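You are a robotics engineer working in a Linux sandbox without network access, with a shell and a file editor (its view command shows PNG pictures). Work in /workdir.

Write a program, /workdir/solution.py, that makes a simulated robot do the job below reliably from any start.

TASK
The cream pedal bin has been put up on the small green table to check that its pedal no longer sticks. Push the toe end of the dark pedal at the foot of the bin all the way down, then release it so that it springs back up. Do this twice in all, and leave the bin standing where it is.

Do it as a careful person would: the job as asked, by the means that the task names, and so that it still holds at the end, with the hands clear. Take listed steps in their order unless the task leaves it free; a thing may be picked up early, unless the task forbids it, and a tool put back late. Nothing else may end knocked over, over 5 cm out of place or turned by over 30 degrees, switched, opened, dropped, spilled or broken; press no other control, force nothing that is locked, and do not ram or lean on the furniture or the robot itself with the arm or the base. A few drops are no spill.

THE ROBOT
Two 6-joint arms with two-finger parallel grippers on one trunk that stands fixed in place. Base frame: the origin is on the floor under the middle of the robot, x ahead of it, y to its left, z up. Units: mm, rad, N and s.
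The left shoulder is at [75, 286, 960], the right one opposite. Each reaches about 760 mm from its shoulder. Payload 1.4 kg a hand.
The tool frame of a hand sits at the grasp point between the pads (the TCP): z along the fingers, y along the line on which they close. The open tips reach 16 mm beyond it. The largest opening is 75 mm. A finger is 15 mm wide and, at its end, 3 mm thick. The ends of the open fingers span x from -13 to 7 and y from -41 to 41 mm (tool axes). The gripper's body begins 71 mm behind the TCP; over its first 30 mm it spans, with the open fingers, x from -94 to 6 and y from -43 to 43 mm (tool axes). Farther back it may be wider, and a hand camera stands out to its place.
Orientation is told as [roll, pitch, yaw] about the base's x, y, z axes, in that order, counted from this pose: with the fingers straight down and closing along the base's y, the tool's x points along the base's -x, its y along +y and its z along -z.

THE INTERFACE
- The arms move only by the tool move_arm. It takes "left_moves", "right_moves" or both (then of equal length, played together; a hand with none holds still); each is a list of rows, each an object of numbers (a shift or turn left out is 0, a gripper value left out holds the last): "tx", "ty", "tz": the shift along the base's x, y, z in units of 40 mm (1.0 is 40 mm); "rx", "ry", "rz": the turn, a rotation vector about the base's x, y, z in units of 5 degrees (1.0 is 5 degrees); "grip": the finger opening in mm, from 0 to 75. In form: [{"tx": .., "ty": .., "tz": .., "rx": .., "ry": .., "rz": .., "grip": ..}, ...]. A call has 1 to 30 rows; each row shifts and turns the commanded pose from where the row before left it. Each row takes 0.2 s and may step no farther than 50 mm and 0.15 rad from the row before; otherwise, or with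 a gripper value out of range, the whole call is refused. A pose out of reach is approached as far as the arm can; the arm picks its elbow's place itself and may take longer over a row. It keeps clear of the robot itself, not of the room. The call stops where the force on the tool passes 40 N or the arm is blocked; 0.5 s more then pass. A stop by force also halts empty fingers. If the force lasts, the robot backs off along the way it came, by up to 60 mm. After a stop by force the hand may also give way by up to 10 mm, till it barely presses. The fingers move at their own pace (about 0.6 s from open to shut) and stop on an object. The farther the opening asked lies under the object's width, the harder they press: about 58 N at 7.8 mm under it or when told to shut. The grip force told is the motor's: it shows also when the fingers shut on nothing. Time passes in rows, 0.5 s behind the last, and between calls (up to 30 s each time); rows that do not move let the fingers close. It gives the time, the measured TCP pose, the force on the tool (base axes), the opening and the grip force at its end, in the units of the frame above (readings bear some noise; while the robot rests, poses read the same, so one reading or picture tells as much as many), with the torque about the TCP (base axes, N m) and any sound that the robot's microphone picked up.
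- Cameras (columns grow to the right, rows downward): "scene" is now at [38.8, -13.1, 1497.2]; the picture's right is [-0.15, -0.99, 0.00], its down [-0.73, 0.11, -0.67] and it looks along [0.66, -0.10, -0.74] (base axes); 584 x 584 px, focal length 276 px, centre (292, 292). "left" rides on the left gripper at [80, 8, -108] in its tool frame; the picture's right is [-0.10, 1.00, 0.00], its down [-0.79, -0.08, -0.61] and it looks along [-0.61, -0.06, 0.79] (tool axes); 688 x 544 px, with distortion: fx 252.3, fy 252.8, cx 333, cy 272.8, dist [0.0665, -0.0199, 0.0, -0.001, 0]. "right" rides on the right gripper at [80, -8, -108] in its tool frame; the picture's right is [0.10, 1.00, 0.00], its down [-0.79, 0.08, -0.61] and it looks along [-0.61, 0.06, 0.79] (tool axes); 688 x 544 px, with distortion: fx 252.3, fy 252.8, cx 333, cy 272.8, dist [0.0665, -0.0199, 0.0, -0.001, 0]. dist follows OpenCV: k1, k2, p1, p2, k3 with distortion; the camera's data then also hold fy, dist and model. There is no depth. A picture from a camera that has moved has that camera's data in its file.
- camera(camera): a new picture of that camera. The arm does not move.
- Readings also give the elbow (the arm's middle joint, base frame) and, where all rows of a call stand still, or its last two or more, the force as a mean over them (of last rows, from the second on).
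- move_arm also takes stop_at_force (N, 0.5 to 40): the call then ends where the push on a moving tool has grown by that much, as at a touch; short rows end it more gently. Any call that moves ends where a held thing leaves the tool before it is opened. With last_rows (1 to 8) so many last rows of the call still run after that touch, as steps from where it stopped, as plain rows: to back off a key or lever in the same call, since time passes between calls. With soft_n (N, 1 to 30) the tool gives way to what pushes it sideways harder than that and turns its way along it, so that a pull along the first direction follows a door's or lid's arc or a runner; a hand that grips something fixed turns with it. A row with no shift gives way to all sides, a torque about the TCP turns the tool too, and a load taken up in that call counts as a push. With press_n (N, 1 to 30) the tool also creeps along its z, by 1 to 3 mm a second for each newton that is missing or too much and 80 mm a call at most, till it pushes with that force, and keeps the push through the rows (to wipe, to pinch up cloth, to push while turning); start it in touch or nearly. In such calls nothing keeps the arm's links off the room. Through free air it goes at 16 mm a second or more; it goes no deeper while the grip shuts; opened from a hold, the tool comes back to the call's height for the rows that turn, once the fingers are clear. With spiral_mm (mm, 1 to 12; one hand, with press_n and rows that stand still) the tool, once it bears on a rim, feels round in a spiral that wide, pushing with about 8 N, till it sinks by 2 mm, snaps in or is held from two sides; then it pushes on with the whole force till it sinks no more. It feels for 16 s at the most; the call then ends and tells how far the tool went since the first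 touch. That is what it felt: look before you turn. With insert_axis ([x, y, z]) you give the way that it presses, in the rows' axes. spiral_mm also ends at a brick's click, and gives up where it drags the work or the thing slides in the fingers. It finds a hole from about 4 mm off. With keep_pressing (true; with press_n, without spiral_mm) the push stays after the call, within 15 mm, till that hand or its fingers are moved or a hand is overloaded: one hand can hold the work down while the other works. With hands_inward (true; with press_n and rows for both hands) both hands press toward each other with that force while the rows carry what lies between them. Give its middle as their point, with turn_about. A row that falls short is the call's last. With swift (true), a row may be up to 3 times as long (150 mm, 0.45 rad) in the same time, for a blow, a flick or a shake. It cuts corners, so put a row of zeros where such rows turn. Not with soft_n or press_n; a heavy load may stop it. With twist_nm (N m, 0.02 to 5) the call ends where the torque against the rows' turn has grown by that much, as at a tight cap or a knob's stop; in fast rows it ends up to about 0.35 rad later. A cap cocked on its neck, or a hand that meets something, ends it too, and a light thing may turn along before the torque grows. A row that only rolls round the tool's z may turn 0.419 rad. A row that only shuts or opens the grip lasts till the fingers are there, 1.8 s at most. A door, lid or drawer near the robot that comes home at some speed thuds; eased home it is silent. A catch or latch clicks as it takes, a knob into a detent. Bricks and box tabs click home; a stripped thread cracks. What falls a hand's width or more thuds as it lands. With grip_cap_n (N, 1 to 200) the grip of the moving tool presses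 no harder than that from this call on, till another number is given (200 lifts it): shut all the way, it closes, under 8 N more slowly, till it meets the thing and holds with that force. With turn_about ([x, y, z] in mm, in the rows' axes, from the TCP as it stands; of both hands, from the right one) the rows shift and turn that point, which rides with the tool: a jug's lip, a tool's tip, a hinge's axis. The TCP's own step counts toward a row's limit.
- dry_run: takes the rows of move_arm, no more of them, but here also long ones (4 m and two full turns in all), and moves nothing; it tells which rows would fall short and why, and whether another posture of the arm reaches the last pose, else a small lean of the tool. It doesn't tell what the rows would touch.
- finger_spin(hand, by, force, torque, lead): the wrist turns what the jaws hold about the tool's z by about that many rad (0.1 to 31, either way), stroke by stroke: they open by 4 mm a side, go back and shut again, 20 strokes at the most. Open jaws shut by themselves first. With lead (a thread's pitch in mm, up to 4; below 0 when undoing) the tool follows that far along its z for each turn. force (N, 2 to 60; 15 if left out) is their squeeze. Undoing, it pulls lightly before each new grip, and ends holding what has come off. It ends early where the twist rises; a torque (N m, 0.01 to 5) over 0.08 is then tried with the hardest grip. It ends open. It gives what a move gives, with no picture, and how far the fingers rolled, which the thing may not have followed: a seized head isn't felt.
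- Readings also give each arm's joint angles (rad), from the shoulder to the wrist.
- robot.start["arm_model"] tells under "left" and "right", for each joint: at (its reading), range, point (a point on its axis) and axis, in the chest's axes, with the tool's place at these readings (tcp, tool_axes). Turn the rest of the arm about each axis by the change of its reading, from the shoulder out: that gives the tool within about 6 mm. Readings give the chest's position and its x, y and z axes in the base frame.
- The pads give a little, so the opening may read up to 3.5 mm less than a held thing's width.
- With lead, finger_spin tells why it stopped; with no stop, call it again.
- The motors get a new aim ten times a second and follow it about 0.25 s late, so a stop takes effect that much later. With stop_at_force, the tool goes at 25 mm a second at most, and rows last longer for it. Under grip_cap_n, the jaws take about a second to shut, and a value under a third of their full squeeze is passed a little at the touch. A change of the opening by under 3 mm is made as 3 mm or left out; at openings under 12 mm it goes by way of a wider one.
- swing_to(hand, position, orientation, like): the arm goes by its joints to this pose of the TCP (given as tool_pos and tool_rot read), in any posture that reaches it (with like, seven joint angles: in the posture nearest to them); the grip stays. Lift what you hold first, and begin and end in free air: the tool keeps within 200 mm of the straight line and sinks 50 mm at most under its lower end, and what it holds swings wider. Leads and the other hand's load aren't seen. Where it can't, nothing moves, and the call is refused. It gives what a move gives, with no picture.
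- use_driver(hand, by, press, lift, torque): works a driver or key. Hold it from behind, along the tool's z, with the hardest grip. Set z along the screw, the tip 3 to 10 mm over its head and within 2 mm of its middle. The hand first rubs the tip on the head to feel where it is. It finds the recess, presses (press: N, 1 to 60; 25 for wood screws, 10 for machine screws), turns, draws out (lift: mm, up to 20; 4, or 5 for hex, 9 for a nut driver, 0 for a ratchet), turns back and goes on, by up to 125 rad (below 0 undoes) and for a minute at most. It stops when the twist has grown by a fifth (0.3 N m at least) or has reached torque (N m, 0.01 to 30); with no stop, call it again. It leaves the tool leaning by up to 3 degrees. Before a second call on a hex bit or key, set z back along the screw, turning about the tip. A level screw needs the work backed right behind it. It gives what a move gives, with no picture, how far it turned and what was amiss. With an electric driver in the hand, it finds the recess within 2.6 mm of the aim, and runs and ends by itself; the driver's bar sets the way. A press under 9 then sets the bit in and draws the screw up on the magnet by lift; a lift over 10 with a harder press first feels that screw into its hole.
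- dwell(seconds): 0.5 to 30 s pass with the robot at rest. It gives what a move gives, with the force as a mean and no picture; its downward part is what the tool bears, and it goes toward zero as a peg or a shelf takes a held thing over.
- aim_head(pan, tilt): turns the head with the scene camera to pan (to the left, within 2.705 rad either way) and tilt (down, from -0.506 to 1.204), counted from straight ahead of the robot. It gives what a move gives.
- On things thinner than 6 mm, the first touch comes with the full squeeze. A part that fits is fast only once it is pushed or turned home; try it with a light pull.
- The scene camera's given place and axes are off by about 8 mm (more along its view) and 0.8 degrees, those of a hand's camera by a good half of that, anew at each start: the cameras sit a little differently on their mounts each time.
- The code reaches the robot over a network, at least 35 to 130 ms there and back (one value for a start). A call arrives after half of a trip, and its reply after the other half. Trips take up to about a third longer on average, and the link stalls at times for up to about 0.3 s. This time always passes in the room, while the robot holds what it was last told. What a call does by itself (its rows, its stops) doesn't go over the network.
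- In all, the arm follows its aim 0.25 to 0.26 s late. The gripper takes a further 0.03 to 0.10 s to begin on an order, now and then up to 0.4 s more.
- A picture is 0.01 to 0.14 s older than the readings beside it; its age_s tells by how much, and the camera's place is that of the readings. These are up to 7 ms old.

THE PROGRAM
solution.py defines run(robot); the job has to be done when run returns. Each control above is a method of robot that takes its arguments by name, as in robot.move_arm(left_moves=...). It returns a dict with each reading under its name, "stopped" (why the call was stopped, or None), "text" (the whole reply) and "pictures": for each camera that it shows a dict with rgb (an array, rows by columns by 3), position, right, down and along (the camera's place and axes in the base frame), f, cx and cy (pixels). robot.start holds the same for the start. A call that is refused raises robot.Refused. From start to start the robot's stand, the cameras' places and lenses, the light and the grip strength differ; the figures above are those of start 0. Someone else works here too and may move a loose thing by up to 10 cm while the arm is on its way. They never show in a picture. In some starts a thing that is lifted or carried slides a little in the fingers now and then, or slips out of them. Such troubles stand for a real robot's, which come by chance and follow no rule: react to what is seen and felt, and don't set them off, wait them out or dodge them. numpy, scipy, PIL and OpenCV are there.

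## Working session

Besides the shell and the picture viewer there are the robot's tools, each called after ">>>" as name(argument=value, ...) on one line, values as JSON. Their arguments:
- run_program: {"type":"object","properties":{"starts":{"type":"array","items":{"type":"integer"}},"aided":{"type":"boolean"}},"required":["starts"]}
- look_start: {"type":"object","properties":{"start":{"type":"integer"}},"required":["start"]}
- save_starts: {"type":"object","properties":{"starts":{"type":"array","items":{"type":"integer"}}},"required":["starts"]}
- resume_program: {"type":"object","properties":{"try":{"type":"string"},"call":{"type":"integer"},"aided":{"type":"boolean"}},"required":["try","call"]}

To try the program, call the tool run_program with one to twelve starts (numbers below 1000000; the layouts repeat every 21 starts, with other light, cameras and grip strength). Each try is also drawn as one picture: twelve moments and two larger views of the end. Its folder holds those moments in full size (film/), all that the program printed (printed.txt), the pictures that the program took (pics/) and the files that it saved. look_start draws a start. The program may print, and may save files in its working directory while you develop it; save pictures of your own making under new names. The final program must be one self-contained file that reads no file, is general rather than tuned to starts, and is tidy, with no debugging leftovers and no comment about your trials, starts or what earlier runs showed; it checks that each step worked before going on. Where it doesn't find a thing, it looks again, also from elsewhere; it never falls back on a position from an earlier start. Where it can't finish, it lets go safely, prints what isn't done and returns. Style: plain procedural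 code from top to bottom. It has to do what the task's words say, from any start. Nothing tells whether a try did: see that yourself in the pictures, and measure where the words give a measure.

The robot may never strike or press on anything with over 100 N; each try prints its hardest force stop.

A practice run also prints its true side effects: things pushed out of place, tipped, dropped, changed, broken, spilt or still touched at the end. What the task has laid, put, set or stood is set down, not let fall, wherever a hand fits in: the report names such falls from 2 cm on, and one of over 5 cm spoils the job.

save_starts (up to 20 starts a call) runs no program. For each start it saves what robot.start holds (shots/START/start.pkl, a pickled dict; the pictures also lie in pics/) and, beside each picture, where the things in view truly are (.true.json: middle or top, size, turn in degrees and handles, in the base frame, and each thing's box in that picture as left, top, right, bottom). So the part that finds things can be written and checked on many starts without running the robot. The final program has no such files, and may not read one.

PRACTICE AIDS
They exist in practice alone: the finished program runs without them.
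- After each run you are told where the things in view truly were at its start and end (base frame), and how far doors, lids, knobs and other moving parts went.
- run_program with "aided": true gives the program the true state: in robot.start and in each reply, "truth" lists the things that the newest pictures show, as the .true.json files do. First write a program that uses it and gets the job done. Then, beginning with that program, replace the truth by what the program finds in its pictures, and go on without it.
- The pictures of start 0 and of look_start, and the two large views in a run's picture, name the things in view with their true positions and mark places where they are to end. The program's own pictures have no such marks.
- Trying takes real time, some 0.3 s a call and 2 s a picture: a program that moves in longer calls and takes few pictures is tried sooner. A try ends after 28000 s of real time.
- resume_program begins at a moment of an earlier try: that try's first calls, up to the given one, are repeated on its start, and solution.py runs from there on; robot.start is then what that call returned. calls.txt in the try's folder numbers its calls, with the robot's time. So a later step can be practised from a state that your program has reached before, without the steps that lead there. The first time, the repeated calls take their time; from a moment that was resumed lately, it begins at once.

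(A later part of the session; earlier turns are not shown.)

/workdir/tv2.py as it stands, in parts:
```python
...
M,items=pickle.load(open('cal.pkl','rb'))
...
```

```bash
cd /workdir && cat part_job.py
```

```text
def toe_of(bin_pose):
    return bin_pose[0] + bin_pose[1] @ TOE


def find_bin(robot):
    """The bin's pose from the head camera, looking round if need be; None if it is not seen."""
    for pan, tilt in ((0.0, 0.7), (0.0, 0.5), (0.45, 0.7), (-0.45, 0.7), (0.0, 0.9)):
        robot.aim_head(pan=pan, tilt=tilt)
        pic = take_picture(robot, "scene")
        heading = turn([0, 0, pan])
        rough = search_bin(pic, (heading @ [750.0, 0.0, 800.0], heading), (300, 390, 150), 15)
        pose = fit_bin(pic, rough, 0.01, (8, 6, 6, 4, 3, 2))
        if pose is not None:
            return pose
    return None


def lid_is_open(robot, bin_pose):
    """Whether the head camera sees the bin's dark mouth instead of its light lid."""
    pic = take_picture(robot, "scene")
    mouth = np.array([[0.0, y, LID_TOP - 10] for y in range(-50, 51, 10)])
    darkness = sample(pic["dark"], project(pic, bin_pose[0] + mouth @ bin_pose[1].T))
    return bool(np.nan_to_num(darkness).mean() > 0.45)


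def find_fingertip(pic, arm):
    """How well the shut fingers' wedge shows (up to 1), and where their end is in the camera's frame."""
    position, axes = arm["pose"]
    corner = position + axes @ FINGER_CORNER
    expected = project(pic, corner)
    down, across = np.mgrid[-6:25, -18:19]
    wedge = ((down >= 0) & (np.abs(across) <= 3 + 0.35 * down)).astype(np.float32)
    left, top = np.round(expected).astype(int) - [18 + 30, 6 + 30]
    near = pic["dark"][top:top + 31 + 60, left:left + 37 + 60].astype(np.float32)
    _, score, _, best = cv2.minMaxLoc(cv2.matchTemplate(near, wedge, cv2.TM_CCOEFF_NORMED))
    shift = (np.add(best, [left + 18, top + 6]) - expected) / pic["f"] * ((corner - pic["position"]) @ pic["along"])
    return score, (position + axes @ FINGER_END - pic["position"]) @ pic["axes"] + np.r_[shift, 0]


def sight_pedal(robot, arm, touching=False):
    """Update arm["bin"] from the hand camera and give the fingertips' offset from the toe, in the bin's axes.

    None if the fingers, or the bin with its pedal raised, are not seen.
    A picture gives only the fingertips' direction; touching the pedal settles their distance too.
    """
    for _ in range(2):
        pic = take_picture(robot, arm["side"])
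        arm["fingertip"] = max(arm["fingertip"], find_fingertip(pic, arm), key=lambda found: found[0])
        score, fingertip = arm["fingertip"]
        pose = fit_bin(pic, arm["bin"], 0.07, (12, 8, 5, 3, 3))
        if pose is None:
            pose = fit_bin(pic, search_bin(pic, arm["bin"], (104, 104, 40), 8), 0.07, (20, 16, 12, 8, 5, 3, 3))
        if pose is None or score < 0.6:
            continue
        arm["bin"] = pose
        eye, ray = (pic["position"] - toe_of(pose)) @ pose[1], pic["axes"] @ fingertip @ pose[1]
        if touching:
            arm["fingertip scale"] = np.clip(-eye[2] / ray[2], 0.85, 1.15)
        return eye + arm["fingertip scale"] * ray
    return None


# ---------------------------------------------------------------- moving an arm

def read_arm(arm, reply):
    side = arm["side"]
    axes = Rotation.from_euler("xyz", reply[side + "_tool_rot"]).as_matrix() @ FINGERS_DOWN
    arm["pose"] = (np.array(reply[side + "_tool_pos"], float), axes)
    arm["joints"] = np.array(reply[side + "_joint angles"], float)[JOINTS]


def new_arm(robot, side):
    """What is known of one arm; "pose" is where its tool is read, "aim" where it is commanded."""
    arm = {"side": side, "outward": 1 if side == "left" else -1,
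           "model": robot.start["arm_model"][side], "fingertip": (-1.0, None), "fingertip scale": 1.0}
    read_arm(arm, robot.start)
    arm["aim"] = arm["pose"]
    return arm


def follow(robot, arm, aims):
    """Command the tool through these poses, one a row, with the fingers shut."""
    rows = []
    for before, after in zip([arm["aim"]] + aims, aims):
        step = np.r_[(after[0] - before[0]) / 40, np.degrees(turn_between(before[1], after[1])) / 5]
        rows.append(dict(zip(("tx", "ty", "tz", "rx", "ry", "rz"), step.tolist()), grip=0))
    reply = robot.move_arm(**{arm["side"] + "_moves": rows})
    read_arm(arm, reply)
    arm["aim"] = arm["pose"] if reply["stopped"] else aims[-1]
    return reply


def move_to(robot, arm, position, axes, pace):
    """A straight move through free air at pace mm a row; True if the hand got there."""
    start, start_axes = arm["aim"]
    spin = turn_between(start_axes, axes)
    count = min(30, 1 + int(max(np.linalg.norm(position - start) / pace, np.linalg.norm(spin) / 0.12)))
    shares = np.linspace(0, 1, count + 1)[1:]
    reply = follow(robot, arm, [(start + s * (position - start), turn(s * spin) @ start_axes) for s in shares])
    return not reply["stopped"] and np.linalg.norm(arm["pose"][0] - position) < 40


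def park(robot, arm):
    """Hold the hand in front of its shoulder, clear of the table and of the head's view."""
    position = np.array([280.0, 300.0 * arm["outward"], 1000.0])
    return any(move_to(robot, arm, position, FINGERS_DOWN, 35) for _ in range(2))


def arm_chain(model, angles):
    """The tool's position, axes and Jacobian at these joint angles."""
    rotation, offset, hinges = np.eye(3), np.zeros(3), []
    for joint, angle in zip(JOINTS, angles):
        point, axis = np.array(model["point"][joint]), np.array(model["axis"][joint])
        hinges.append((rotation @ point + offset, rotation @ axis))
        bend = turn(axis * (angle - model["at"][joint]))
        rotation, offset = rotation @ bend, rotation @ (point - bend @ point) + offset
    position = rotation @ model["tcp"] + offset
    jacobian = np.array([np.r_[np.cross(axis, position - point), axis] for point, axis in hinges]).T
    return position, rotation @ np.array(model["tool_axes"]).T, jacobian


def bear_down(robot, arm, base, lean, rows, leads, depths):
    """Sink the fingertips from base by depths while the command leads them by leads, both given at these rows.

    Each joint is commanded ahead in proportion to its share of the load, so the
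    fingertips keep their place and push down, and towards the bin by lean.
    """
    position, axes, jacobian = arm_chain(arm["model"], arm["joints"])
    push = arm["bin"][1] @ [lean, -0.4 * lean * arm["outward"], -1.0]
    wind = jacobian.T @ np.r_[push, np.cross(axes @ FINGER_END, push)] / STIFFNESS
    wind /= np.linalg.norm(jacobian[:3] @ wind)
    sink = np.linalg.solve(jacobian, [0, 0, -1, 0, 0, 0])
    aims = []
    for row in range(rows[-1] + 1):
        angles = arm["joints"] + np.interp(row, rows, leads) * wind + np.interp(row, rows, depths) * sink
        wound, wound_axes, _ = arm_chain(arm["model"], angles)
        aims.append((base[0] + wound - position, wound_axes @ axes.T @ base[1]))
    return follow(robot, arm, aims)


# ---------------------------------------------------------------- the job

def standoff_pose(arm, bin_pose):
    """A pose well before and above the pedal, the hand slanted so that only its fingertips will come near the bin."""
    toe, axes = toe_of(bin_pose), bin_pose[1]
    distance = np.linalg.norm(toe[:2] - arm["model"]["point"][1][:2])
    slant = np.interp(distance, [640, 740], [42, 60])
    heading = np.degrees(np.arctan2(axes[1, 0], axes[0, 0])) - 20 * arm["outward"]
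    hand = Rotation.from_euler("ZYZ", [heading, -slant, -90 * arm["outward"]], degrees=True).as_matrix() @ FINGERS_DOWN
    return toe + axes @ [-150, 50 * arm["outward"], 100] - hand @ FINGER_END, hand


def land_on_toe(robot, arm, hand):
    """Bring the fingertips down on the toe, looking before each step; True once they rest on it."""
    for _ in range(16):
        offset = sight_pedal(robot, arm)
        if offset is None:
            return False
        aside, height = np.linalg.norm(offset[:2]), offset[2]
        if aside > 7 or height > 28:
            if aside > 100:
                waypoint = [-55, 10 * arm["outward"], 70]
            elif aside > 15 or height > 50:
                waypoint = [-5, 0, 40]
            else:
                waypoint = [0, 0, 16]
            if not move_to(robot, arm, arm["aim"][0] + arm["bin"][1] @ (waypoint - offset), hand, 15):
                return False
            continue

        above = arm["aim"][0] - arm["bin"][1] @ [offset[0], offset[1], 0]
        bear_down(robot, arm, (above, hand), LEANS[0], rows=[0, 5, 8, 10],
                  leads=[0, 0, RESTING_LEAD, RESTING_LEAD], depths=[0] + [height + 2] * 3)
        offset = sight_pedal(robot, arm, touching=True)
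        if offset is not None and -7 < offset[0] < 10 and abs(offset[1]) < 25 and abs(offset[2]) < 5:
            return True
        if not move_to(robot, arm, above + [0, 0, 35], hand, 10):
            return False
    return False


def push_pedal(robot, arm):
    """Push from resting on the toe and keep the pedal down; gives its travel and whether it clicked.

    If it falls short, push again without letting go, at a lean at which the arm is stiffer.
    """
    top = arm["pose"][0][2]
    travel, clicked = 0.0, False
    for lean in LEANS:
        to_go = max(0.0, STROKE - travel)
        reply = bear_down(robot, arm, arm["pose"], lean, rows=[0, 2, 14, 20, 24, 29],
                          leads=[RESTING_LEAD, *PUSHING_LEAD * np.array([0.5, 0.8, 1, 1]), RESTING_LEAD],
                          depths=to_go * np.array([0, 0.2, 1, 1, 1, 1]))
        clicked = clicked or "click" in (reply.get("heard") or "")
        travel = top - arm["pose"][0][2]
        if travel > STROKE - 2:
            break
    return travel, clicked


def work_pedal(robot, arm, bin_pose, hand, strokes, faults):
    """From the standoff, make the strokes still wanted, adding each one's travel to strokes.

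    Returns early, with the finger lifted, if a check fails and the bin needs a fresh look.
    """
    arm["bin"] = bin_pose
    while len(strokes) < STROKES_WANTED and land_on_toe(robot, arm, hand):
        toe_before, clear_height = toe_of(arm["bin"]), arm["pose"][0][2] + 55
        travel, clicked = push_pedal(robot, arm)
        opened = lid_is_open(robot, bin_pose)
        counts = clicked or (opened and travel > 0.8 * STROKE)
        if counts:
            strokes.append(travel)
            print(f"Stroke {len(strokes)}: the pedal went down {travel:.0f} mm of {STROKE:.0f}.")
            if not opened or travel < STROKE - 4:
                faults.append(f"stroke {len(strokes)} was not seen to go all the way down")

        lifted = move_to(robot, arm, np.r_[arm["pose"][0][:2], clear_height], hand, 6)
        if not (counts and lifted) or sight_pedal(robot, arm) is None or lid_is_open(robot, bin_pose):
            return
        if np.linalg.norm(toe_of(arm["bin"]) - toe_before) > 25:
            faults.append(f"the bin shifted during stroke {len(strokes)}")


def run(robot):
    left, right = new_arm(robot, "left"), new_arm(robot, "right")
    if not (park(robot, left) and park(robot, right)):
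        print("Not done: the arms could not be moved out of the view.")
        return

    strokes, faults = [], []
    bin_pose = find_bin(robot)
    for _ in range(4):
        if bin_pose is None or len(strokes) == STROKES_WANTED or lid_is_open(robot, bin_pose):
            break
        arm = left if toe_of(bin_pose)[1] > 40 else right
        standoff, hand = standoff_pose(arm, bin_pose)
        if move_to(robot, arm, standoff, hand, 35):
            try:
                work_pedal(robot, arm, bin_pose, hand, strokes, faults)
            except robot.Refused as refusal:
                print("A call was refused:", refusal)
            move_to(robot, arm, standoff, hand, 20)
        if not park(robot, arm):
            faults.append("the hand could not be drawn back")
            break
        bin_pose = find_bin(robot)

    if len(strokes) < STROKES_WANTED:
        faults.append(f"only {len(strokes)} of {STROKES_WANTED} strokes were made")
    if bin_pose is None or lid_is_open(robot, bin_pose):
        faults.append("the bin is not seen standing with its pedal up and its lid shut")
    if faults:
        print("Not done: " + "; ".join(faults) + ".")
    else:
        print("Done: the pedal went all the way down and sprang back, twice.")
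```

```bash
cd /workdir && sed -i 's/np.clip(-eye\[2\] \/ ray\[2\], 0.85, 1.15)/np.clip(-eye[2] \/ ray[2], 0.78, 1.22)/' part_job.py && grep -n "0.78, 1.22" part_job.py && cat part_vision.py part_job.py > solution.py && python -m py_compile solution.py && (python -m pyflakes solution.py 2>&1 | head) ; awk '{ if (length($0) > 120) print FILENAME": "FNR": "length($0) }' solution.py; wc -l solution.py; grep -n -i "truth\|pickle\|open(" solution.py
```

```text
60:            arm["fingertip scale"] = np.clip(-eye[2] / ray[2], 0.78, 1.22)
python3.13: No module named pyflakes
460 solution.py
222:def lid_is_open(robot, bin_pose):
414:        opened = lid_is_open(robot, bin_pose)
423:        if not (counts and lifted) or sight_pedal(robot, arm) is None or lid_is_open(robot, bin_pose):
438:        if bin_pose is None or len(strokes) == STROKES_WANTED or lid_is_open(robot, bin_pose):
455:    if bin_pose is None or lid_is_open(robot, bin_pose):
```

>>> run_program(starts=[100,101,102,103,104,105,106,107,108,109,110,111])

```text
start 100: the program ran to its end; ended at 58 s after 37 calls; force stops 0; side effects: none; picture: runs/019_start100/film.png
truly, at the start (base frame, mm): pedal middle [570.0, 0.0, 839.0], turned to -0.0 degrees (shut 0.0, open 6.0)
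truly, at the end (base frame, mm): pedal middle [570.0, 0.0, 839.0], turned to -0.0 degrees (shut 0.0, open 6.0)
truly, parts that move: pedal turns from 0 (shut) to 6 (open) degrees: -0 at the start, -0 to 6.5 on the way, -0 at the end; pedal bin lid turns from 0 (shut) to 94 (open) degrees: -0 at the start, -0 to -0 on the way, -0 at the end
Stroke 1: the pedal went down 28 mm of 28.
Stroke 2: the pedal went down 28 mm of 28.
Done: the pedal went all the way down and sprang back, twice.

start 101: the program ran to its end; ended at 58 s after 37 calls; force stops 0; side effects: none; picture: runs/019_start101/film.png
truly, at the start (base frame, mm): pedal middle [620.0, 0.0, 839.0], turned to -0.0 degrees (shut 0.0, open 6.0)
truly, at the end (base frame, mm): pedal middle [620.0, 0.0, 839.0], turned to -0.0 degrees (shut 0.0, open 6.0)
truly, parts that move: pedal turns from 0 (shut) to 6 (open) degrees: -0 at the start, -0 to 6.5 on the way, -0 at the end; pedal bin lid turns from 0 (shut) to 94 (open) degrees: -0 at the start, -0 to -0 on the way, -0 at the end
Stroke 1: the pedal went down 28 mm of 28.
Stroke 2: the pedal went down 27 mm of 28.
Done: the pedal went all the way down and sprang back, twice.

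start 102: the program ran to its end; ended at 56 s after 37 calls; force stops 0; side effects: none; picture: runs/019_start102/film.png
truly, at the start (base frame, mm): pedal middle [620.0, 0.0, 839.0], turned to -0.0 degrees (shut 0.0, open 6.0)
truly, at the end (base frame, mm): pedal middle [620.0, 0.0, 839.0], turned to -0.0 degrees (shut 0.0, open 6.0)
truly, parts that move: pedal turns from 0 (shut) to 6 (open) degrees: -0 at the start, -0 to 6.5 on the way, -0 at the end; pedal bin lid turns from 0 (shut) to 94 (open) degrees: -0 at the start, -0 to -0 on the way, -0 at the end
Stroke 1: the pedal went down 28 mm of 28.
Stroke 2: the pedal went down 28 mm of 28.
Done: the pedal went all the way down and sprang back, twice.

start 103: the program ran to its end; ended at 58 s after 37 calls; force stops 0; side effects: none; picture: runs/019_start103/film.png
truly, at the start (base frame, mm): pedal middle [620.0, 0.0, 839.0], turned to -0.0 degrees (shut 0.0, open 6.0)
truly, at the end (base frame, mm): pedal middle [620.0, 0.0, 839.0], turned to -0.0 degrees (shut 0.0, open 6.0)
truly, parts that move: pedal turns from 0 (shut) to 6 (open) degrees: -0 at the start, -0 to 6.5 on the way, -0 at the end; pedal bin lid turns from 0 (shut) to 94 (open) degrees: -0 at the start, -0 to -0 on the way, -0 at the end
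Stroke 1: the pedal went down 29 mm of 28.
Stroke 2: the pedal went down 28 mm of 28.
Done: the pedal went all the way down and sprang back, twice.

start 104: the program ran to its end; ended at 70 s after 47 calls; force stops 0; side effects: none; picture: runs/019_start104/film.png
truly, at the start (base frame, mm): pedal middle [620.0, 0.0, 839.0], turned to -0.0 degrees (shut 0.0, open 6.0)
truly, at the end (base frame, mm): pedal middle [620.0, 0.0, 839.0], turned to -0.0 degrees (shut 0.0, open 6.0)
truly, parts that move: pedal turns from 0 (shut) to 6 (open) degrees: -0 at the start, -0 to 6.5 on the way, -0 at the end; pedal bin lid turns from 0 (shut) to 94 (open) degrees: -0 at the start, -0 to -0 on the way, -0 at the end
Stroke 1: the pedal went down 23 mm of 28.
Stroke 2: the pedal went down 22 mm of 28.
Not done: stroke 1 was not seen to go all the way down; stroke 2 was not seen to go all the way down.

start 105: the program ran to its end; ended at 59 s after 37 calls; force stops 0; side effects: none; picture: runs/019_start105/film.png
truly, at the start (base frame, mm): pedal middle [620.0, -50.0, 839.0], turned to -0.0 degrees (shut 0.0, open 6.0)
truly, at the end (base frame, mm): pedal middle [620.0, -50.0, 839.0], turned to -0.0 degrees (shut 0.0, open 6.0)
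truly, parts that move: pedal turns from 0 (shut) to 6 (open) degrees: -0 at the start, -0 to 6.5 on the way, -0 at the end; pedal bin lid turns from 0 (shut) to 94 (open) degrees: -0 at the start, -0 to -0 on the way, -0 at the end
Stroke 1: the pedal went down 28 mm of 28.
Stroke 2: the pedal went down 28 mm of 28.
Done: the pedal went all the way down and sprang back, twice.

start 106: the program ran to its end; ended at 59 s after 37 calls; force stops 0; side effects: none; picture: runs/019_start106/film.png
truly, at the start (base frame, mm): pedal middle [570.0, 0.0, 839.0], turned to -0.0 degrees (shut 0.0, open 6.0)
truly, at the end (base frame, mm): pedal middle [570.0, 0.0, 839.0], turned to -0.0 degrees (shut 0.0, open 6.0)
truly, parts that move: pedal turns from 0 (shut) to 6 (open) degrees: -0 at the start, -0 to 6.5 on the way, -0 at the end; pedal bin lid turns from 0 (shut) to 94 (open) degrees: -0 at the start, -0 to -0 on the way, -0 at the end
Stroke 1: the pedal went down 28 mm of 28.
Stroke 2: the pedal went down 28 mm of 28.
Done: the pedal went all the way down and sprang back, twice.

start 107: the program ran to its end; ended at 55 s after 35 calls; force stops 0; side effects: none; picture: runs/019_start107/film.png
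truly, at the start (base frame, mm): pedal middle [620.0, 0.0, 839.0], turned to -0.0 degrees (shut 0.0, open 6.0)
truly, at the end (base frame, mm): pedal middle [620.0, 0.0, 839.0], turned to -0.0 degrees (shut 0.0, open 6.0)
truly, parts that move: pedal turns from 0 (shut) to 6 (open) degrees: -0 at the start, -0 to 6.5 on the way, -0 at the end; pedal bin lid turns from 0 (shut) to 94 (open) degrees: -0 at the start, -0 to -0 on the way, -0 at the end
Stroke 1: the pedal went down 28 mm of 28.
Stroke 2: the pedal went down 29 mm of 28.
Done: the pedal went all the way down and sprang back, twice.

start 108: the program ran to its end; ended at 57 s after 37 calls; force stops 0; side effects: none; picture: runs/019_start108/film.png
truly, at the start (base frame, mm): pedal middle [620.0, -50.0, 839.0], turned to -0.0 degrees (shut 0.0, open 6.0)
truly, at the end (base frame, mm): pedal middle [620.0, -50.0, 839.0], turned to -0.0 degrees (shut 0.0, open 6.0)
truly, parts that move: pedal turns from 0 (shut) to 6 (open) degrees: -0 at the start, -0 to 6.5 on the way, -0 at the end; pedal bin lid turns from 0 (shut) to 94 (open) degrees: -0 at the start, -0 to -0 on the way, -0 at the end
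Stroke 1: the pedal went down 29 mm of 28.
Stroke 2: the pedal went down 27 mm of 28.
Done: the pedal went all the way down and sprang back, twice.

start 109: the program ran to its end; ended at 58 s after 39 calls; force stops 0; side effects: none; picture: runs/019_start109/film.png
truly, at the start (base frame, mm): pedal middle [570.0, 0.0, 839.0], turned to -0.0 degrees (shut 0.0, open 6.0); pedal bin middle [720.0, 0.0, 972.0], turned -90.0 degrees
truly, at the end (base frame, mm): pedal middle [570.0, 0.0, 839.0], turned to -0.0 degrees (shut 0.0, open 6.0)
truly, parts that move: pedal turns from 0 (shut) to 6 (open) degrees: -0 at the start, -0 to 6.5 on the way, -0 at the end; pedal bin lid turns from 0 (shut) to 94 (open) degrees: -0 at the start, -0 to -0 on the way, -0 at the end
Stroke 1: the pedal went down 28 mm of 28.
Stroke 2: the pedal went down 28 mm of 28.
Done: the pedal went all the way down and sprang back, twice.

start 110: the program ran to its end; ended at 60 s after 37 calls; force stops 0; side effects: none; picture: runs/019_start110/film.png
truly, at the start (base frame, mm): pedal middle [620.0, 0.0, 839.0], turned to -0.0 degrees (shut 0.0, open 6.0)
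truly, at the end (base frame, mm): pedal middle [620.0, 0.0, 839.0], turned to -0.0 degrees (shut 0.0, open 6.0)
truly, parts that move: pedal turns from 0 (shut) to 6 (open) degrees: -0 at the start, -0 to 6.5 on the way, -0 at the end; pedal bin lid turns from 0 (shut) to 94 (open) degrees: -0 at the start, -0 to -0 on the way, -0 at the end
Stroke 1: the pedal went down 28 mm of 28.
Stroke 2: the pedal went down 28 mm of 28.
Done: the pedal went all the way down and sprang back, twice.

start 111: the program ran to its end; ended at 55 s after 35 calls; force stops 0; side effects: none; picture: runs/019_start111/film.png
truly, at the start (base frame, mm): pedal middle [620.0, -50.0, 839.0], turned to -0.0 degrees (shut 0.0, open 6.0)
truly, at the end (base frame, mm): pedal middle [620.0, -50.0, 839.0], turned to -0.0 degrees (shut 0.0, open 6.0)
truly, parts that move: pedal turns from 0 (shut) to 6 (open) degrees: -0 at the start, -0 to 6.5 on the way, -0 at the end; pedal bin lid turns from 0 (shut) to 94 (open) degrees: -0 at the start, -0 to -0 on the way, -0 at the end
Stroke 1: the pedal went down 27 mm of 28.
Stroke 2: the pedal went down 29 mm of 28.
Done: the pedal went all the way down and sprang back, twice.
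```

```bash
cd /workdir && cat runs/019_start104/calls.txt | cut -c1-220; ls runs/019_start104 runs/019_start104/pics; cat part_dev.py; cat lg.py; cat mont.py
```

```text
1 1.8 s move_arm
2 3.4 s move_arm
3 4.6 s aim_head
4 4.6 s camera
5 6.9 s camera
6 10.9 s move_arm
7 10.9 s camera
8 13.6 s move_arm
9 13.7 s camera
10 15.3 s move_arm
11 15.3 s camera
12 16.4 s move_arm
13 16.6 s camera
14 19.4 s move_arm
15 19.4 s camera
16 22.2 s move_arm
17 22.2 s camera
18 23.2 s move_arm
19 23.3 s camera
20 24.3 s move_arm
21 24.3 s camera
22 25.4 s move_arm
23 25.4 s camera
24 28.3 s move_arm
25 28.3 s camera
26 35.1 s move_arm
27 40.1 s move_arm
28 40.3 s camera
29 43.7 s move_arm
30 43.7 s camera
31 43.8 s camera
32 43.9 s camera
33 45.0 s move_arm
34 45.1 s camera
35 47.9 s move_arm
36 48.0 s camera
37 52.9 s move_arm
38 56.9 s move_arm
39 57.0 s camera
40 60.2 s move_arm
41 60.2 s camera
42 60.4 s camera
43 63.1 s move_arm
44 67.1 s move_arm
45 68.2 s aim_head
46 68.2 s camera
47 70.5 s camera
runs/019_start104:
calls.txt
film
film.png
pics
printed.txt
solution.py

runs/019_start104/pics:
000_left.json
000_left.png
000_right.json
000_right.png
000_scene.json
000_scene.png
004_scene.json
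004_scene.png
005_scene.json
005_scene.png
007_right.json
007_right.png
010_right.json
010_right.png
012_right.json
012_right.png
014_right.json
014_right.png
017_right.json
017_right.png
019_right.json
019_right.png
021_right.json
021_right.png
023_right.json
023_right.png
026_right.json
026_right.png
028_right.json
028_right.png
033_scene.json
033_scene.png
035_right.json
035_right.png
036_scene.json
036_scene.png
037_right.json
037_right.png
039_right.json
039_right.png
041_right.json
041_right.png
045_scene.json
045_scene.png
047_right.json
047_right.png
048_scene.json
048_scene.png
053_scene.json
053_scene.png
054_scene.json
054_scene.png


import pickle
np.set_printoptions(precision=1, suppress=True)
_run, _sight, _bear = run, sight_pedal, bear_down
LOG = []
def sight_pedal(robot, arm, touching=False):
    o = _sight(robot, arm, touching)
    if o is None or touching: print(None if o is None else o.round().astype(int), round(float(arm['fingertip scale']), 2), end='')
    return o
def bear_down(robot, arm, base, lean, rows, leads, depths):
    r = _bear(robot, arm, base, lean, rows, leads, depths)
    if len(rows) > 4: print(' BEAR', lean, (r['stopped'] or '')[11:55], r.get('heard'), [q['now'] for q in r.get('truth', []) if q['name'] == 'pedal'], end=' ')
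    return r
class Proxy:
    def __init__(s, r): s.r = r; s.start = r.start; s.Refused = r.Refused
    def __getattr__(s, n):
        def f(**k):
            r = getattr(s.r, n)(**k); LOG.append((n, k, r))
            pass
            pass
            return r
        return f
def run(robot):
    try: _run(Proxy(robot))
    finally: pickle.dump(LOG, open('log.pkl', 'wb'))
import pickle,sys,numpy as np
L=pickle.load(open(sys.argv[1]+'/log.pkl','rb'))
h=sys.argv[2] if len(sys.argv)>2 else 'right'
for n,k,r in L:
    if n=='move_arm' and h+'_moves' in k:
        R=k[h+'_moves'];d=40*np.array([[q.get(a,0) for a in('tx','ty','tz')] for q in R])
        print(r['time'],len(R),d.sum(0).round(),r[h+'_tool_pos'],r[h+'_tool_rot'],'F',r[h+'_contact_force'],r.get(h+'_mean force'),'T',r[h+'_wrist_torque'],(r['stopped'] or '')[:70],r.get('heard'))
import sys,cv2,numpy as np
out=sys.argv[1];nc=int(sys.argv[2]);ims=[]
for f in sys.argv[3:]:
    im=cv2.imread(f);c=np.zeros((584,688,3),np.uint8);c[:im.shape[0],:im.shape[1]]=im[:584,:688]
    cv2.putText(c,f[-32:],(5,20),0,.6,(0,0,255),2);ims.append(c)
while len(ims)%nc: ims.append(ims[0]*0)
cv2.imwrite(out,np.vstack([np.hstack(ims[i:i+nc]) for i in range(0,len(ims),nc)]))
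```

View /workdir/runs/019_start104/film.png

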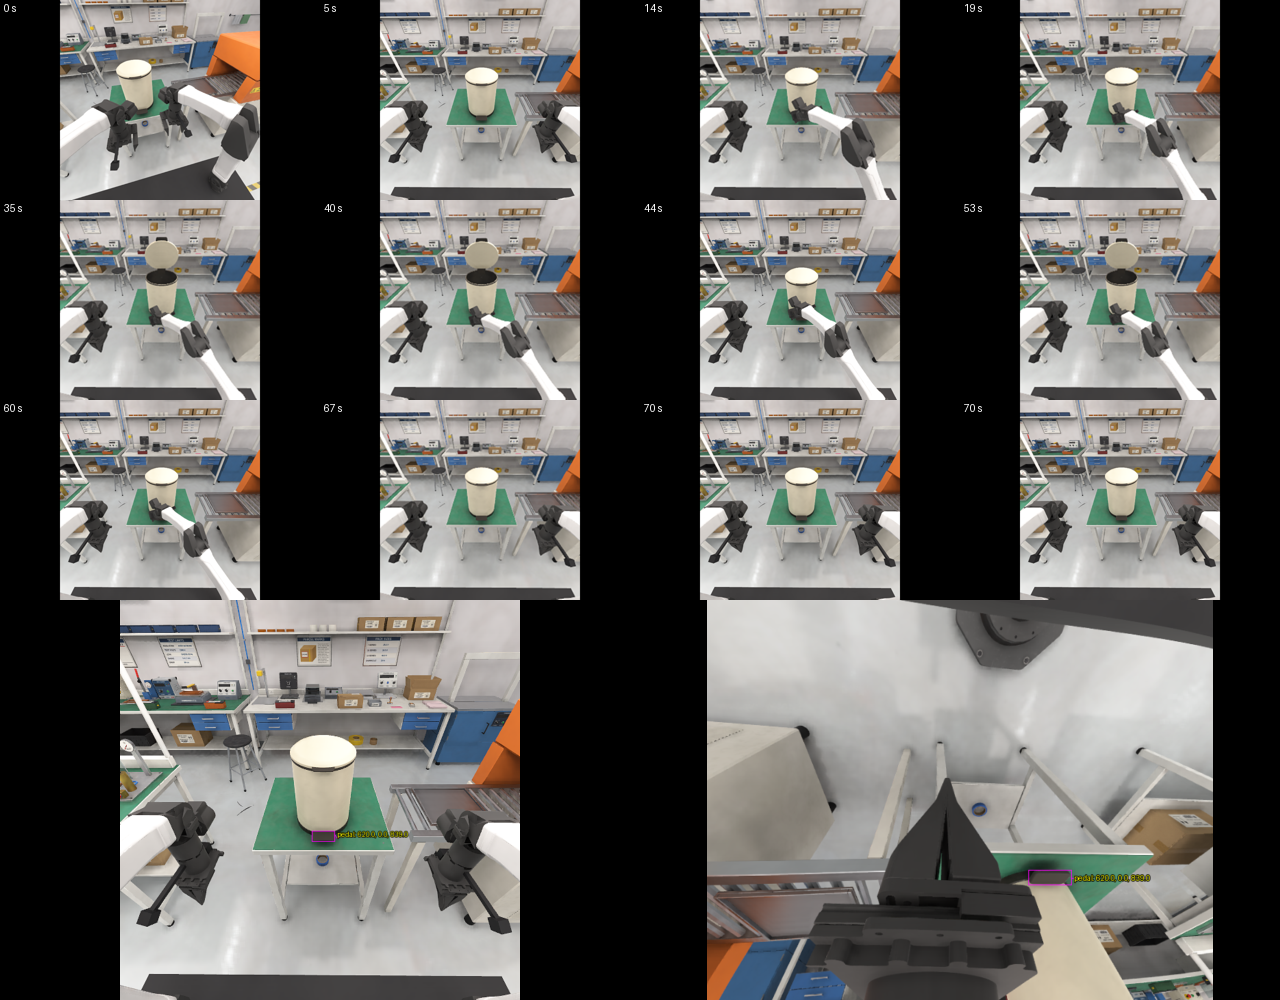

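```bash
cd /workdir && P=runs/019_start104/pics && python mont.py m.png 3 $P/014_right.png $P/017_right.png $P/019_right.png $P/026_right.png $P/028_right.png $P/041_right.png && cp solution.py final_v1.py && cat part_vision.py part_job.py part_dev.py > solution.py
```

```text
(no output)
```

View /workdir/m.png

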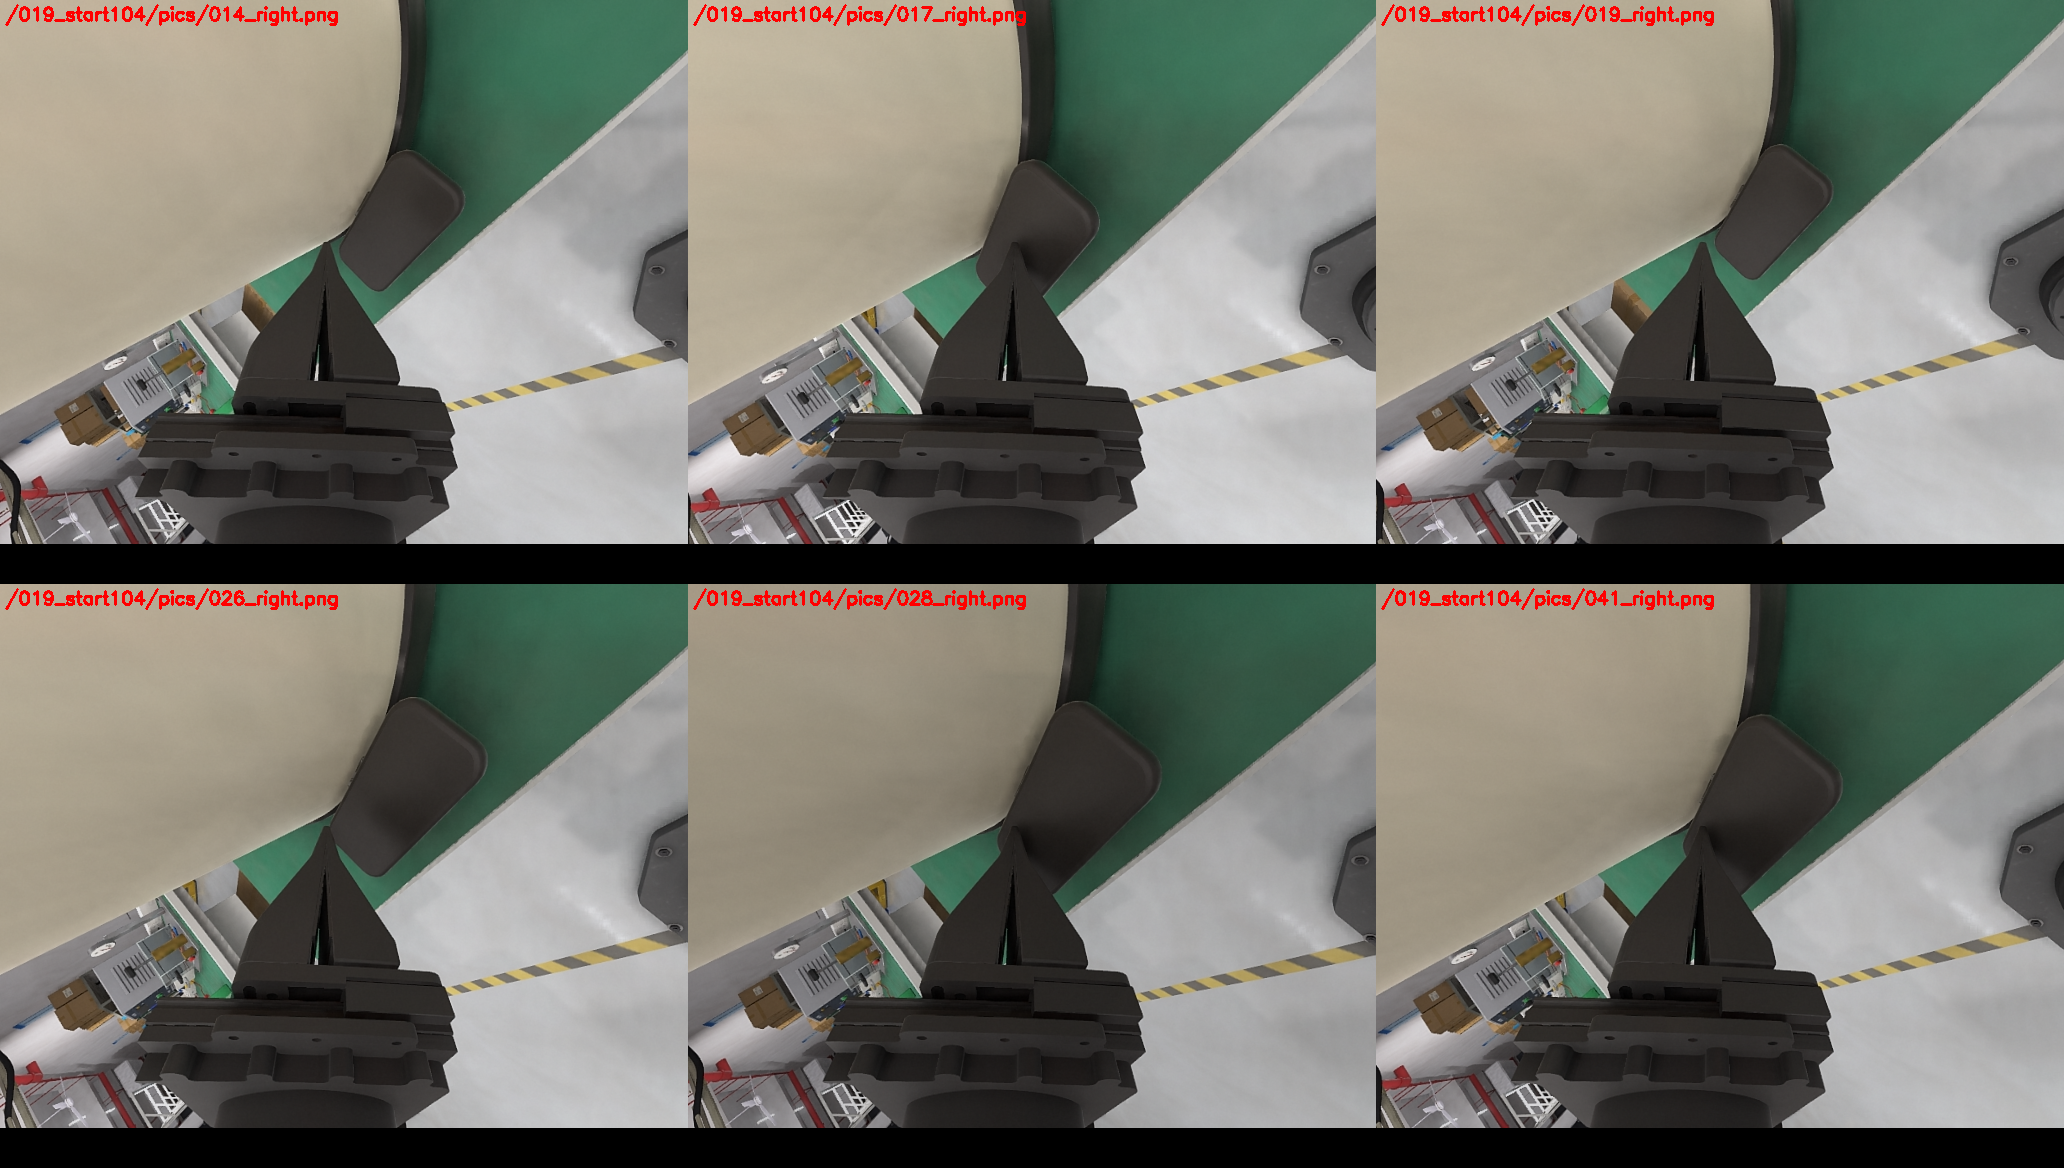

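>>> run_program(starts=[104], aided=true)

```text
start 104: the program ran to its end; ended at 70 s after 47 calls; force stops 0; side effects: none; picture: runs/020_start104/film.png
truly, at the start (base frame, mm): pedal middle [620.0, 0.0, 839.0], turned to -0.0 degrees (shut 0.0, open 6.0)
truly, at the end (base frame, mm): pedal middle [620.0, 0.0, 839.0], turned to -0.0 degrees (shut 0.0, open 6.0)
truly, parts that move: pedal turns from 0 (shut) to 6 (open) degrees: -0 at the start, -0 to 6.5 on the way, -0 at the end; pedal bin lid turns from 0 (shut) to 94 (open) degrees: -0 at the start, -0 to -0 on the way, -0 at the end
[-10 -21   0] 0.81[1 4 0] 0.84 BEAR 0.25  click [6.5]  BEAR 0.45 row 23 (right hand): the arm was blocked (ha None [6.1] Stroke 1: the pedal went down 23 mm of 28.
[2 1 0] 0.84 BEAR 0.25 row 21 (right hand): the arm was blocked (ha click [5.6]  BEAR 0.45 row 18 (right hand): the arm was blocked (ha None [5.6] Stroke 2: the pedal went down 21 mm of 28.
Not done: stroke 1 was not seen to go all the way down; stroke 2 was not seen to go all the way down.
```

```bash
cd /workdir && python lg.py runs/020_start104 | cut -c1-260; python - <<'E'
import pickle
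L=pickle.load(open('runs/020_start104/log.pkl','rb'))
for i,(n,k,r) in enumerate(L):
    print(i+1,n,k.get('camera',''),[ (q['name'],q.get('now')) for q in r.get('truth',[]) if q['name']=='pedal'])
print(L[14][2]['truth'])
p=L[14][2]['pictures']['right']; print({k:v for k,v in p.items() if k!='rgb'})
E
cat ov.py; cat tv2.py; ls runs | tail -40
```

```text
3.4 5 [ -14. -144.   -5.] [280.0, -298.0, 998.8] [0.0, 0.005, -0.002] F [3.2, 0.1, 2.5] None T [-0.03, 0.04, -0.03]  None
10.8 17 [167. 235. -46.] [448.8, -65.7, 960.1] [-0.745, -0.003, 1.901] F [1.2, 2.6, 2.5] None T [-0.07, 0.09, -0.09]  None
13.5 9 [111.  60.   1.] [556.1, -5.1, 960.7] [-0.749, -0.005, 1.909] F [-6.6, -4.7, -1.5] None T [0.03, -0.07, -0.05]  None
15.2 5 [ 53.   8. -29.] [609.8, 4.1, 930.9] [-0.749, -0.005, 1.909] F [-7.2, -6.0, -1.1] None T [0.07, -0.08, -0.08]  None
16.2 2 [  4.   1. -24.] [614.9, 5.6, 911.2] [-0.747, -0.005, 1.909] F [-7.8, -5.5, 1.1] None T [-0.02, -0.04, -0.03]  None
19.2 11 [-15.  -8. -55.] [607.7, 2.0, 868.9] [-0.696, 0.0, 1.916] F [-1.1, 0.7, 4.4] [-0.13, 0.68, 3.34] T [-0.05, 0.07, 0.0]  None
21.9 10 [13.  7. 90.] [611.7, 3.7, 924.0] [-0.716, 0.0, 1.916] F [-0.1, -1.2, -2.2] None T [0.08, -0.04, 0.0]  None
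23.0 2 [  4.  21. -13.] [618.4, 23.6, 928.7] [-0.744, -0.004, 1.922] F [-12.7, -11.0, -2.8] None T [0.07, -0.09, 0.1]  None
24.1 2 [ -5.   4. -19.] [612.6, 28.3, 906.9] [-0.731, 0.0, 1.921] F [5.7, 3.3, 2.3] None T [-0.1, 0.1, 0.1]  None
25.2 2 [  5.  -1. -22.] [617.8, 28.7, 894.8] [-0.747, -0.005, 1.918] F [-3.8, -3.2, 0.9] None T [-0.01, 0.0, 0.0]  None
28.1 11 [-13. -12. -60.] [617.5, 26.8, 867.7] [-0.75, -0.007, 1.917] F [-1.1, 1.1, 7.4] [-0.92, 0.97, 6.7] T [-0.03, 0.13, 0.03]  None
34.8 30 [ -1.   3. -14.] [617.7, 26.6, 842.0] [-0.758, -0.003, 1.918] F [-8.3, -6.8, 4.1] None T [0.01, -0.09, 0.0]  click
39.8 30 [ 3.  1. -1.] [618.7, 26.6, 844.4] [-0.78, 0.01, 1.916] F [-7.8, -5.3, 1.6] None T [0.06, -0.09, -0.06] stopped in row 23 (right hand): the arm was blocked (hand on something None
43.3 14 [ 0.  0. 78.] [613.1, 28.1, 911.6] [-0.695, -0.016, 1.934] F [-6.3, -5.0, -0.7] None T [0.03, -0.04, 0.02]  thud
44.5 2 [  6.  -5. -25.] [619.6, 23.5, 893.9] [-0.696, -0.018, 1.925] F [-5.0, -3.1, 0.7] None T [0.01, 0.01, -0.05]  None
47.4 11 [-14.  -8. -57.] [619.7, 22.8, 868.1] [-0.702, -0.016, 1.93] F [0.9, 2.4, 7.2] [0.36, 2.55, 6.58] T [-0.02, 0.07, -0.06]  None
52.2 30 [ -6.   2. -32.] [621.6, 24.5, 846.8] [-0.705, -0.011, 1.935] F [-10.3, -9.3, 0.1] None T [0.01, -0.09, -0.05] stopped in row 21 (right hand): the arm was blocked (hand on something click
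56.2 30 [-11.  -6. -38.] [623.0, 24.9, 846.8] [-0.691, -0.002, 1.934] F [-11.6, -8.6, 1.3] None T [0.03, -0.12, -0.03] stopped in row 18 (right hand): the arm was blocked (hand on something None
59.6 13 [ 0.  0. 76.] [618.7, 25.1, 898.7] [-0.686, -0.014, 1.932] F [11.8, 8.8, 0.4] None T [-0.03, 0.07, 0.01]  thud
62.6 11 [-176.  -90.   31.] [445.0, -63.9, 936.2] [-0.688, -0.014, 1.934] F [5.5, 3.3, 0.2] None T [-0.03, 0.08, 0.04]  None
66.5 17 [-167. -235.   46.] [276.5, -298.7, 982.3] [0.026, -0.012, 0.009] F [-3.1, 0.8, -3.4] None T [0.0, -0.06, 0.0]  None
1 move_arm  [('pedal', -0.0)]
2 move_arm  [('pedal', -0.0)]
3 aim_head  [('pedal', -0.0)]
4 camera scene [('pedal', -0.0)]
5 camera scene [('pedal', -0.0)]
6 move_arm  [('pedal', -0.0)]
7 camera right [('pedal', -0.0)]
8 move_arm  [('pedal', -0.0)]
9 camera right [('pedal', -0.0)]
10 move_arm  [('pedal', -0.0)]
11 camera right [('pedal', -0.0)]
12 move_arm  [('pedal', -0.0)]
13 camera right [('pedal', -0.0)]
14 move_arm  [('pedal', 0.0)]
15 camera right [('pedal', 0.0)]
16 move_arm  [('pedal', -0.0)]
17 camera right [('pedal', -0.0)]
18 move_arm  [('pedal', -0.0)]
19 camera right [('pedal', -0.0)]
20 move_arm  [('pedal', -0.0)]
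21 camera right [('pedal', -0.0)]
22 move_arm  [('pedal', -0.0)]
23 camera right [('pedal', -0.0)]
24 move_arm  [('pedal', 0.0)]
25 camera right [('pedal', 0.0)]
26 move_arm  [('pedal', 6.5)]
27 move_arm  [('pedal', 6.1)]
28 camera scene [('pedal', 6.3)]
29 move_arm  [('pedal', -0.0)]
30 camera right [('pedal', -0.0)]
31 camera scene [('pedal', -0.0)]
32 camera right [('pedal', -0.0)]
33 move_arm  [('pedal', -0.0)]
34 camera right [('pedal', -0.0)]
35 move_arm  [('pedal', 0.0)]
36 camera right [('pedal', 0.0)]
37 move_arm  [('pedal', 5.6)]
38 move_arm  [('pedal', 5.6)]
39 camera scene [('pedal', 5.6)]
40 move_arm  [('pedal', -0.0)]
41 camera right [('pedal', -0.0)]
42 camera scene [('pedal', -0.0)]
43 move_arm  [('pedal', -0.0)]
44 move_arm  [('pedal', -0.0)]
45 aim_head  [('pedal', -0.0)]
46 camera scene [('pedal', -0.0)]
47 camera scene [('pedal', -0.0)]
[{'name': 'pedal', 'centre': [620.0, 0.0, 839.0], 'handles': [[617.0, 0.0, 844.0]], 'moves': 'turns', 'axis': [0.0, -1.0, 0.0], 'pivot': [865.0, 0.0, 836.0], 'now': 0.0, 'shut_open': [0.0, 6.0]}, {'name': 'pedal bin', 'centre': [770.0, 0.0, 972.0], 'size': [250.0, 250.0, 345.0], 'yaw': -90.0, 'tilt': 0, 'foot_top_z': [800.0, 1145.0]}, {'name': 'pedal bin lid', 'centre': [769.0, 0.0, 1163.0], 'handles': [[633.0, 0.0, 1151.0]], 'moves': 'turns', 'axis': [0.0, 1.0, 0.0], 'pivot': [895.0, 0.0, 1149.0], 'now': -0.0, 'shut_open': [0.0, 94.0]}]
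{'position': array([575.5, -94.6, 956.1]), 'right': array([-0.6841, -0.35  , -0.6399]), 'down': array([-0.6922,  0.5882,  0.4182]), 'along': array([ 0.2301,  0.729 , -0.6446]), 'f': 252.3, 'cx': 333.0, 'cy': 272.8, 'fy': 252.8, 'dist': array([ 0.0665, -0.0199,  0.    , -0.001 ,  0.    ]), 'model': 'radial', 'age_s': 0.076}
import pickle,glob,sys
exec(open('part_vision.py').read()+open('part_job.py').read())
np.set_printoptions(precision=1,suppress=True,linewidth=200)
class Rb:
    def __init__(s,p):s.p=p
    def camera(s,camera):return {'pictures':{camera:s.p}}
    def aim_head(s,**k):pass
ims=[];ms=[]
for run in sys.argv[1:]:
    L=pickle.load(open(run+'/log.pkl','rb'));pose=None;i=0
    for n,k,r in L:
        if n!='camera':continue
        p=r['pictures'][k['camera']];pic=take_picture(Rb(p),'c')
        if k['camera']=='scene':
            if pose is None: pose=hp=find_bin(Rb(p));print(run,toe_of(pose))
        else:
            hp=fit_bin(pic,hp,0.07,(12,8,5,3,3)) or fit_bin(pic,search_bin(pic,hp,(104,104,40),8),0.07,(20,16,12,8,5,3,3));i+=1
            print('  ',toe_of(hp),np.degrees(Rotation.from_matrix(hp[1]).as_rotvec()))
            if i==5:
                pts,nr,found,sharp,parts=match_edges(pic,*hp,3);px=project(pic,hp[0]+pts@hp[1].T)
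                ok=sharp&(abs(np.sum((px-found)*nr,1))<1.2)
                im=cv2.resize(p['rgb'][:300,220:480],None,fx=2,fy=2)
                m=cv2.resize((np.dstack([pic['light'],pic['green'],pic['light']])*255).astype(np.uint8)[:300,220:480],None,fx=2,fy=2)
                for u,o in zip(px,ok):
                    for I in(im,m):cv2.circle(I,tuple(((u-[220,0])*2+.5).astype(int).tolist()),2,(255,255,0) if o else (255,0,0),-1)
                ims.append(im);ms.append(m);break
cv2.imwrite('z.png',np.vstack([np.hstack(ims),np.hstack(ms)])[...,::-1])
import pickle,glob,time,sys
from part_vision import *
np.set_printoptions(precision=1,suppress=True,linewidth=200)
class Rb:
    def __init__(s,p):s.p=p
    def camera(s,camera):return {'pictures':{camera:s.p}}
M,items=pickle.load(open('cal.pkl','rb'))
rng=np.random.default_rng(0)
for f,d,P,A in items:
    pic=take_picture(Rb(d['pic']),'c');t=time.time();res=[]
    for k in range(1 if d['cam']=='scene' else 6):
        if d['cam']=='scene':
            c=search_bin(pic,(np.array([750,0,800.]),np.eye(3)),(300,400,150),15)
            r=fit_bin(pic,c,0.015,(6,6,4,3,2))
        else:
            g=d['ped']+[154,0,-44]+rng.uniform(-1,1,3)*[80,80,15]
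            c=search_bin(pic,(g,turn([0,0,rng.uniform(-.3,.3)])),(104,104,40),8)
            r=fit_bin(pic,c,0.07,(20,16,12,8,5,3,3))
        ce=np.linalg.norm(c[0]+c[1]@TOE-P-A@TOE)
        res.append('%2.0f/'%ce+('--' if r is None else '%.1f'%np.linalg.norm(r[0]+r[1]@TOE-P-A@TOE))+str([int(s) for s in STAT]).replace(' ',''))
    print(f[9:-9],d['cam'],d['tag'],*res,round((time.time()-t)/len(res),1))
016_start28
016_start4
016_start8
017_start0
017_start1
017_start10
017_start11
017_start12
017_start13
017_start17
017_start2
017_start27
017_start3
017_start4
017_start6
018_start17
018_start21
018_start23
018_start29
018_start3
018_start30
018_start31
018_start32
018_start33
018_start34
018_start35
018_start4
019_start100
019_start101
019_start102
019_start103
019_start104
019_start105
019_start106
019_start107
019_start108
019_start109
019_start110
019_start111
020_start104
```

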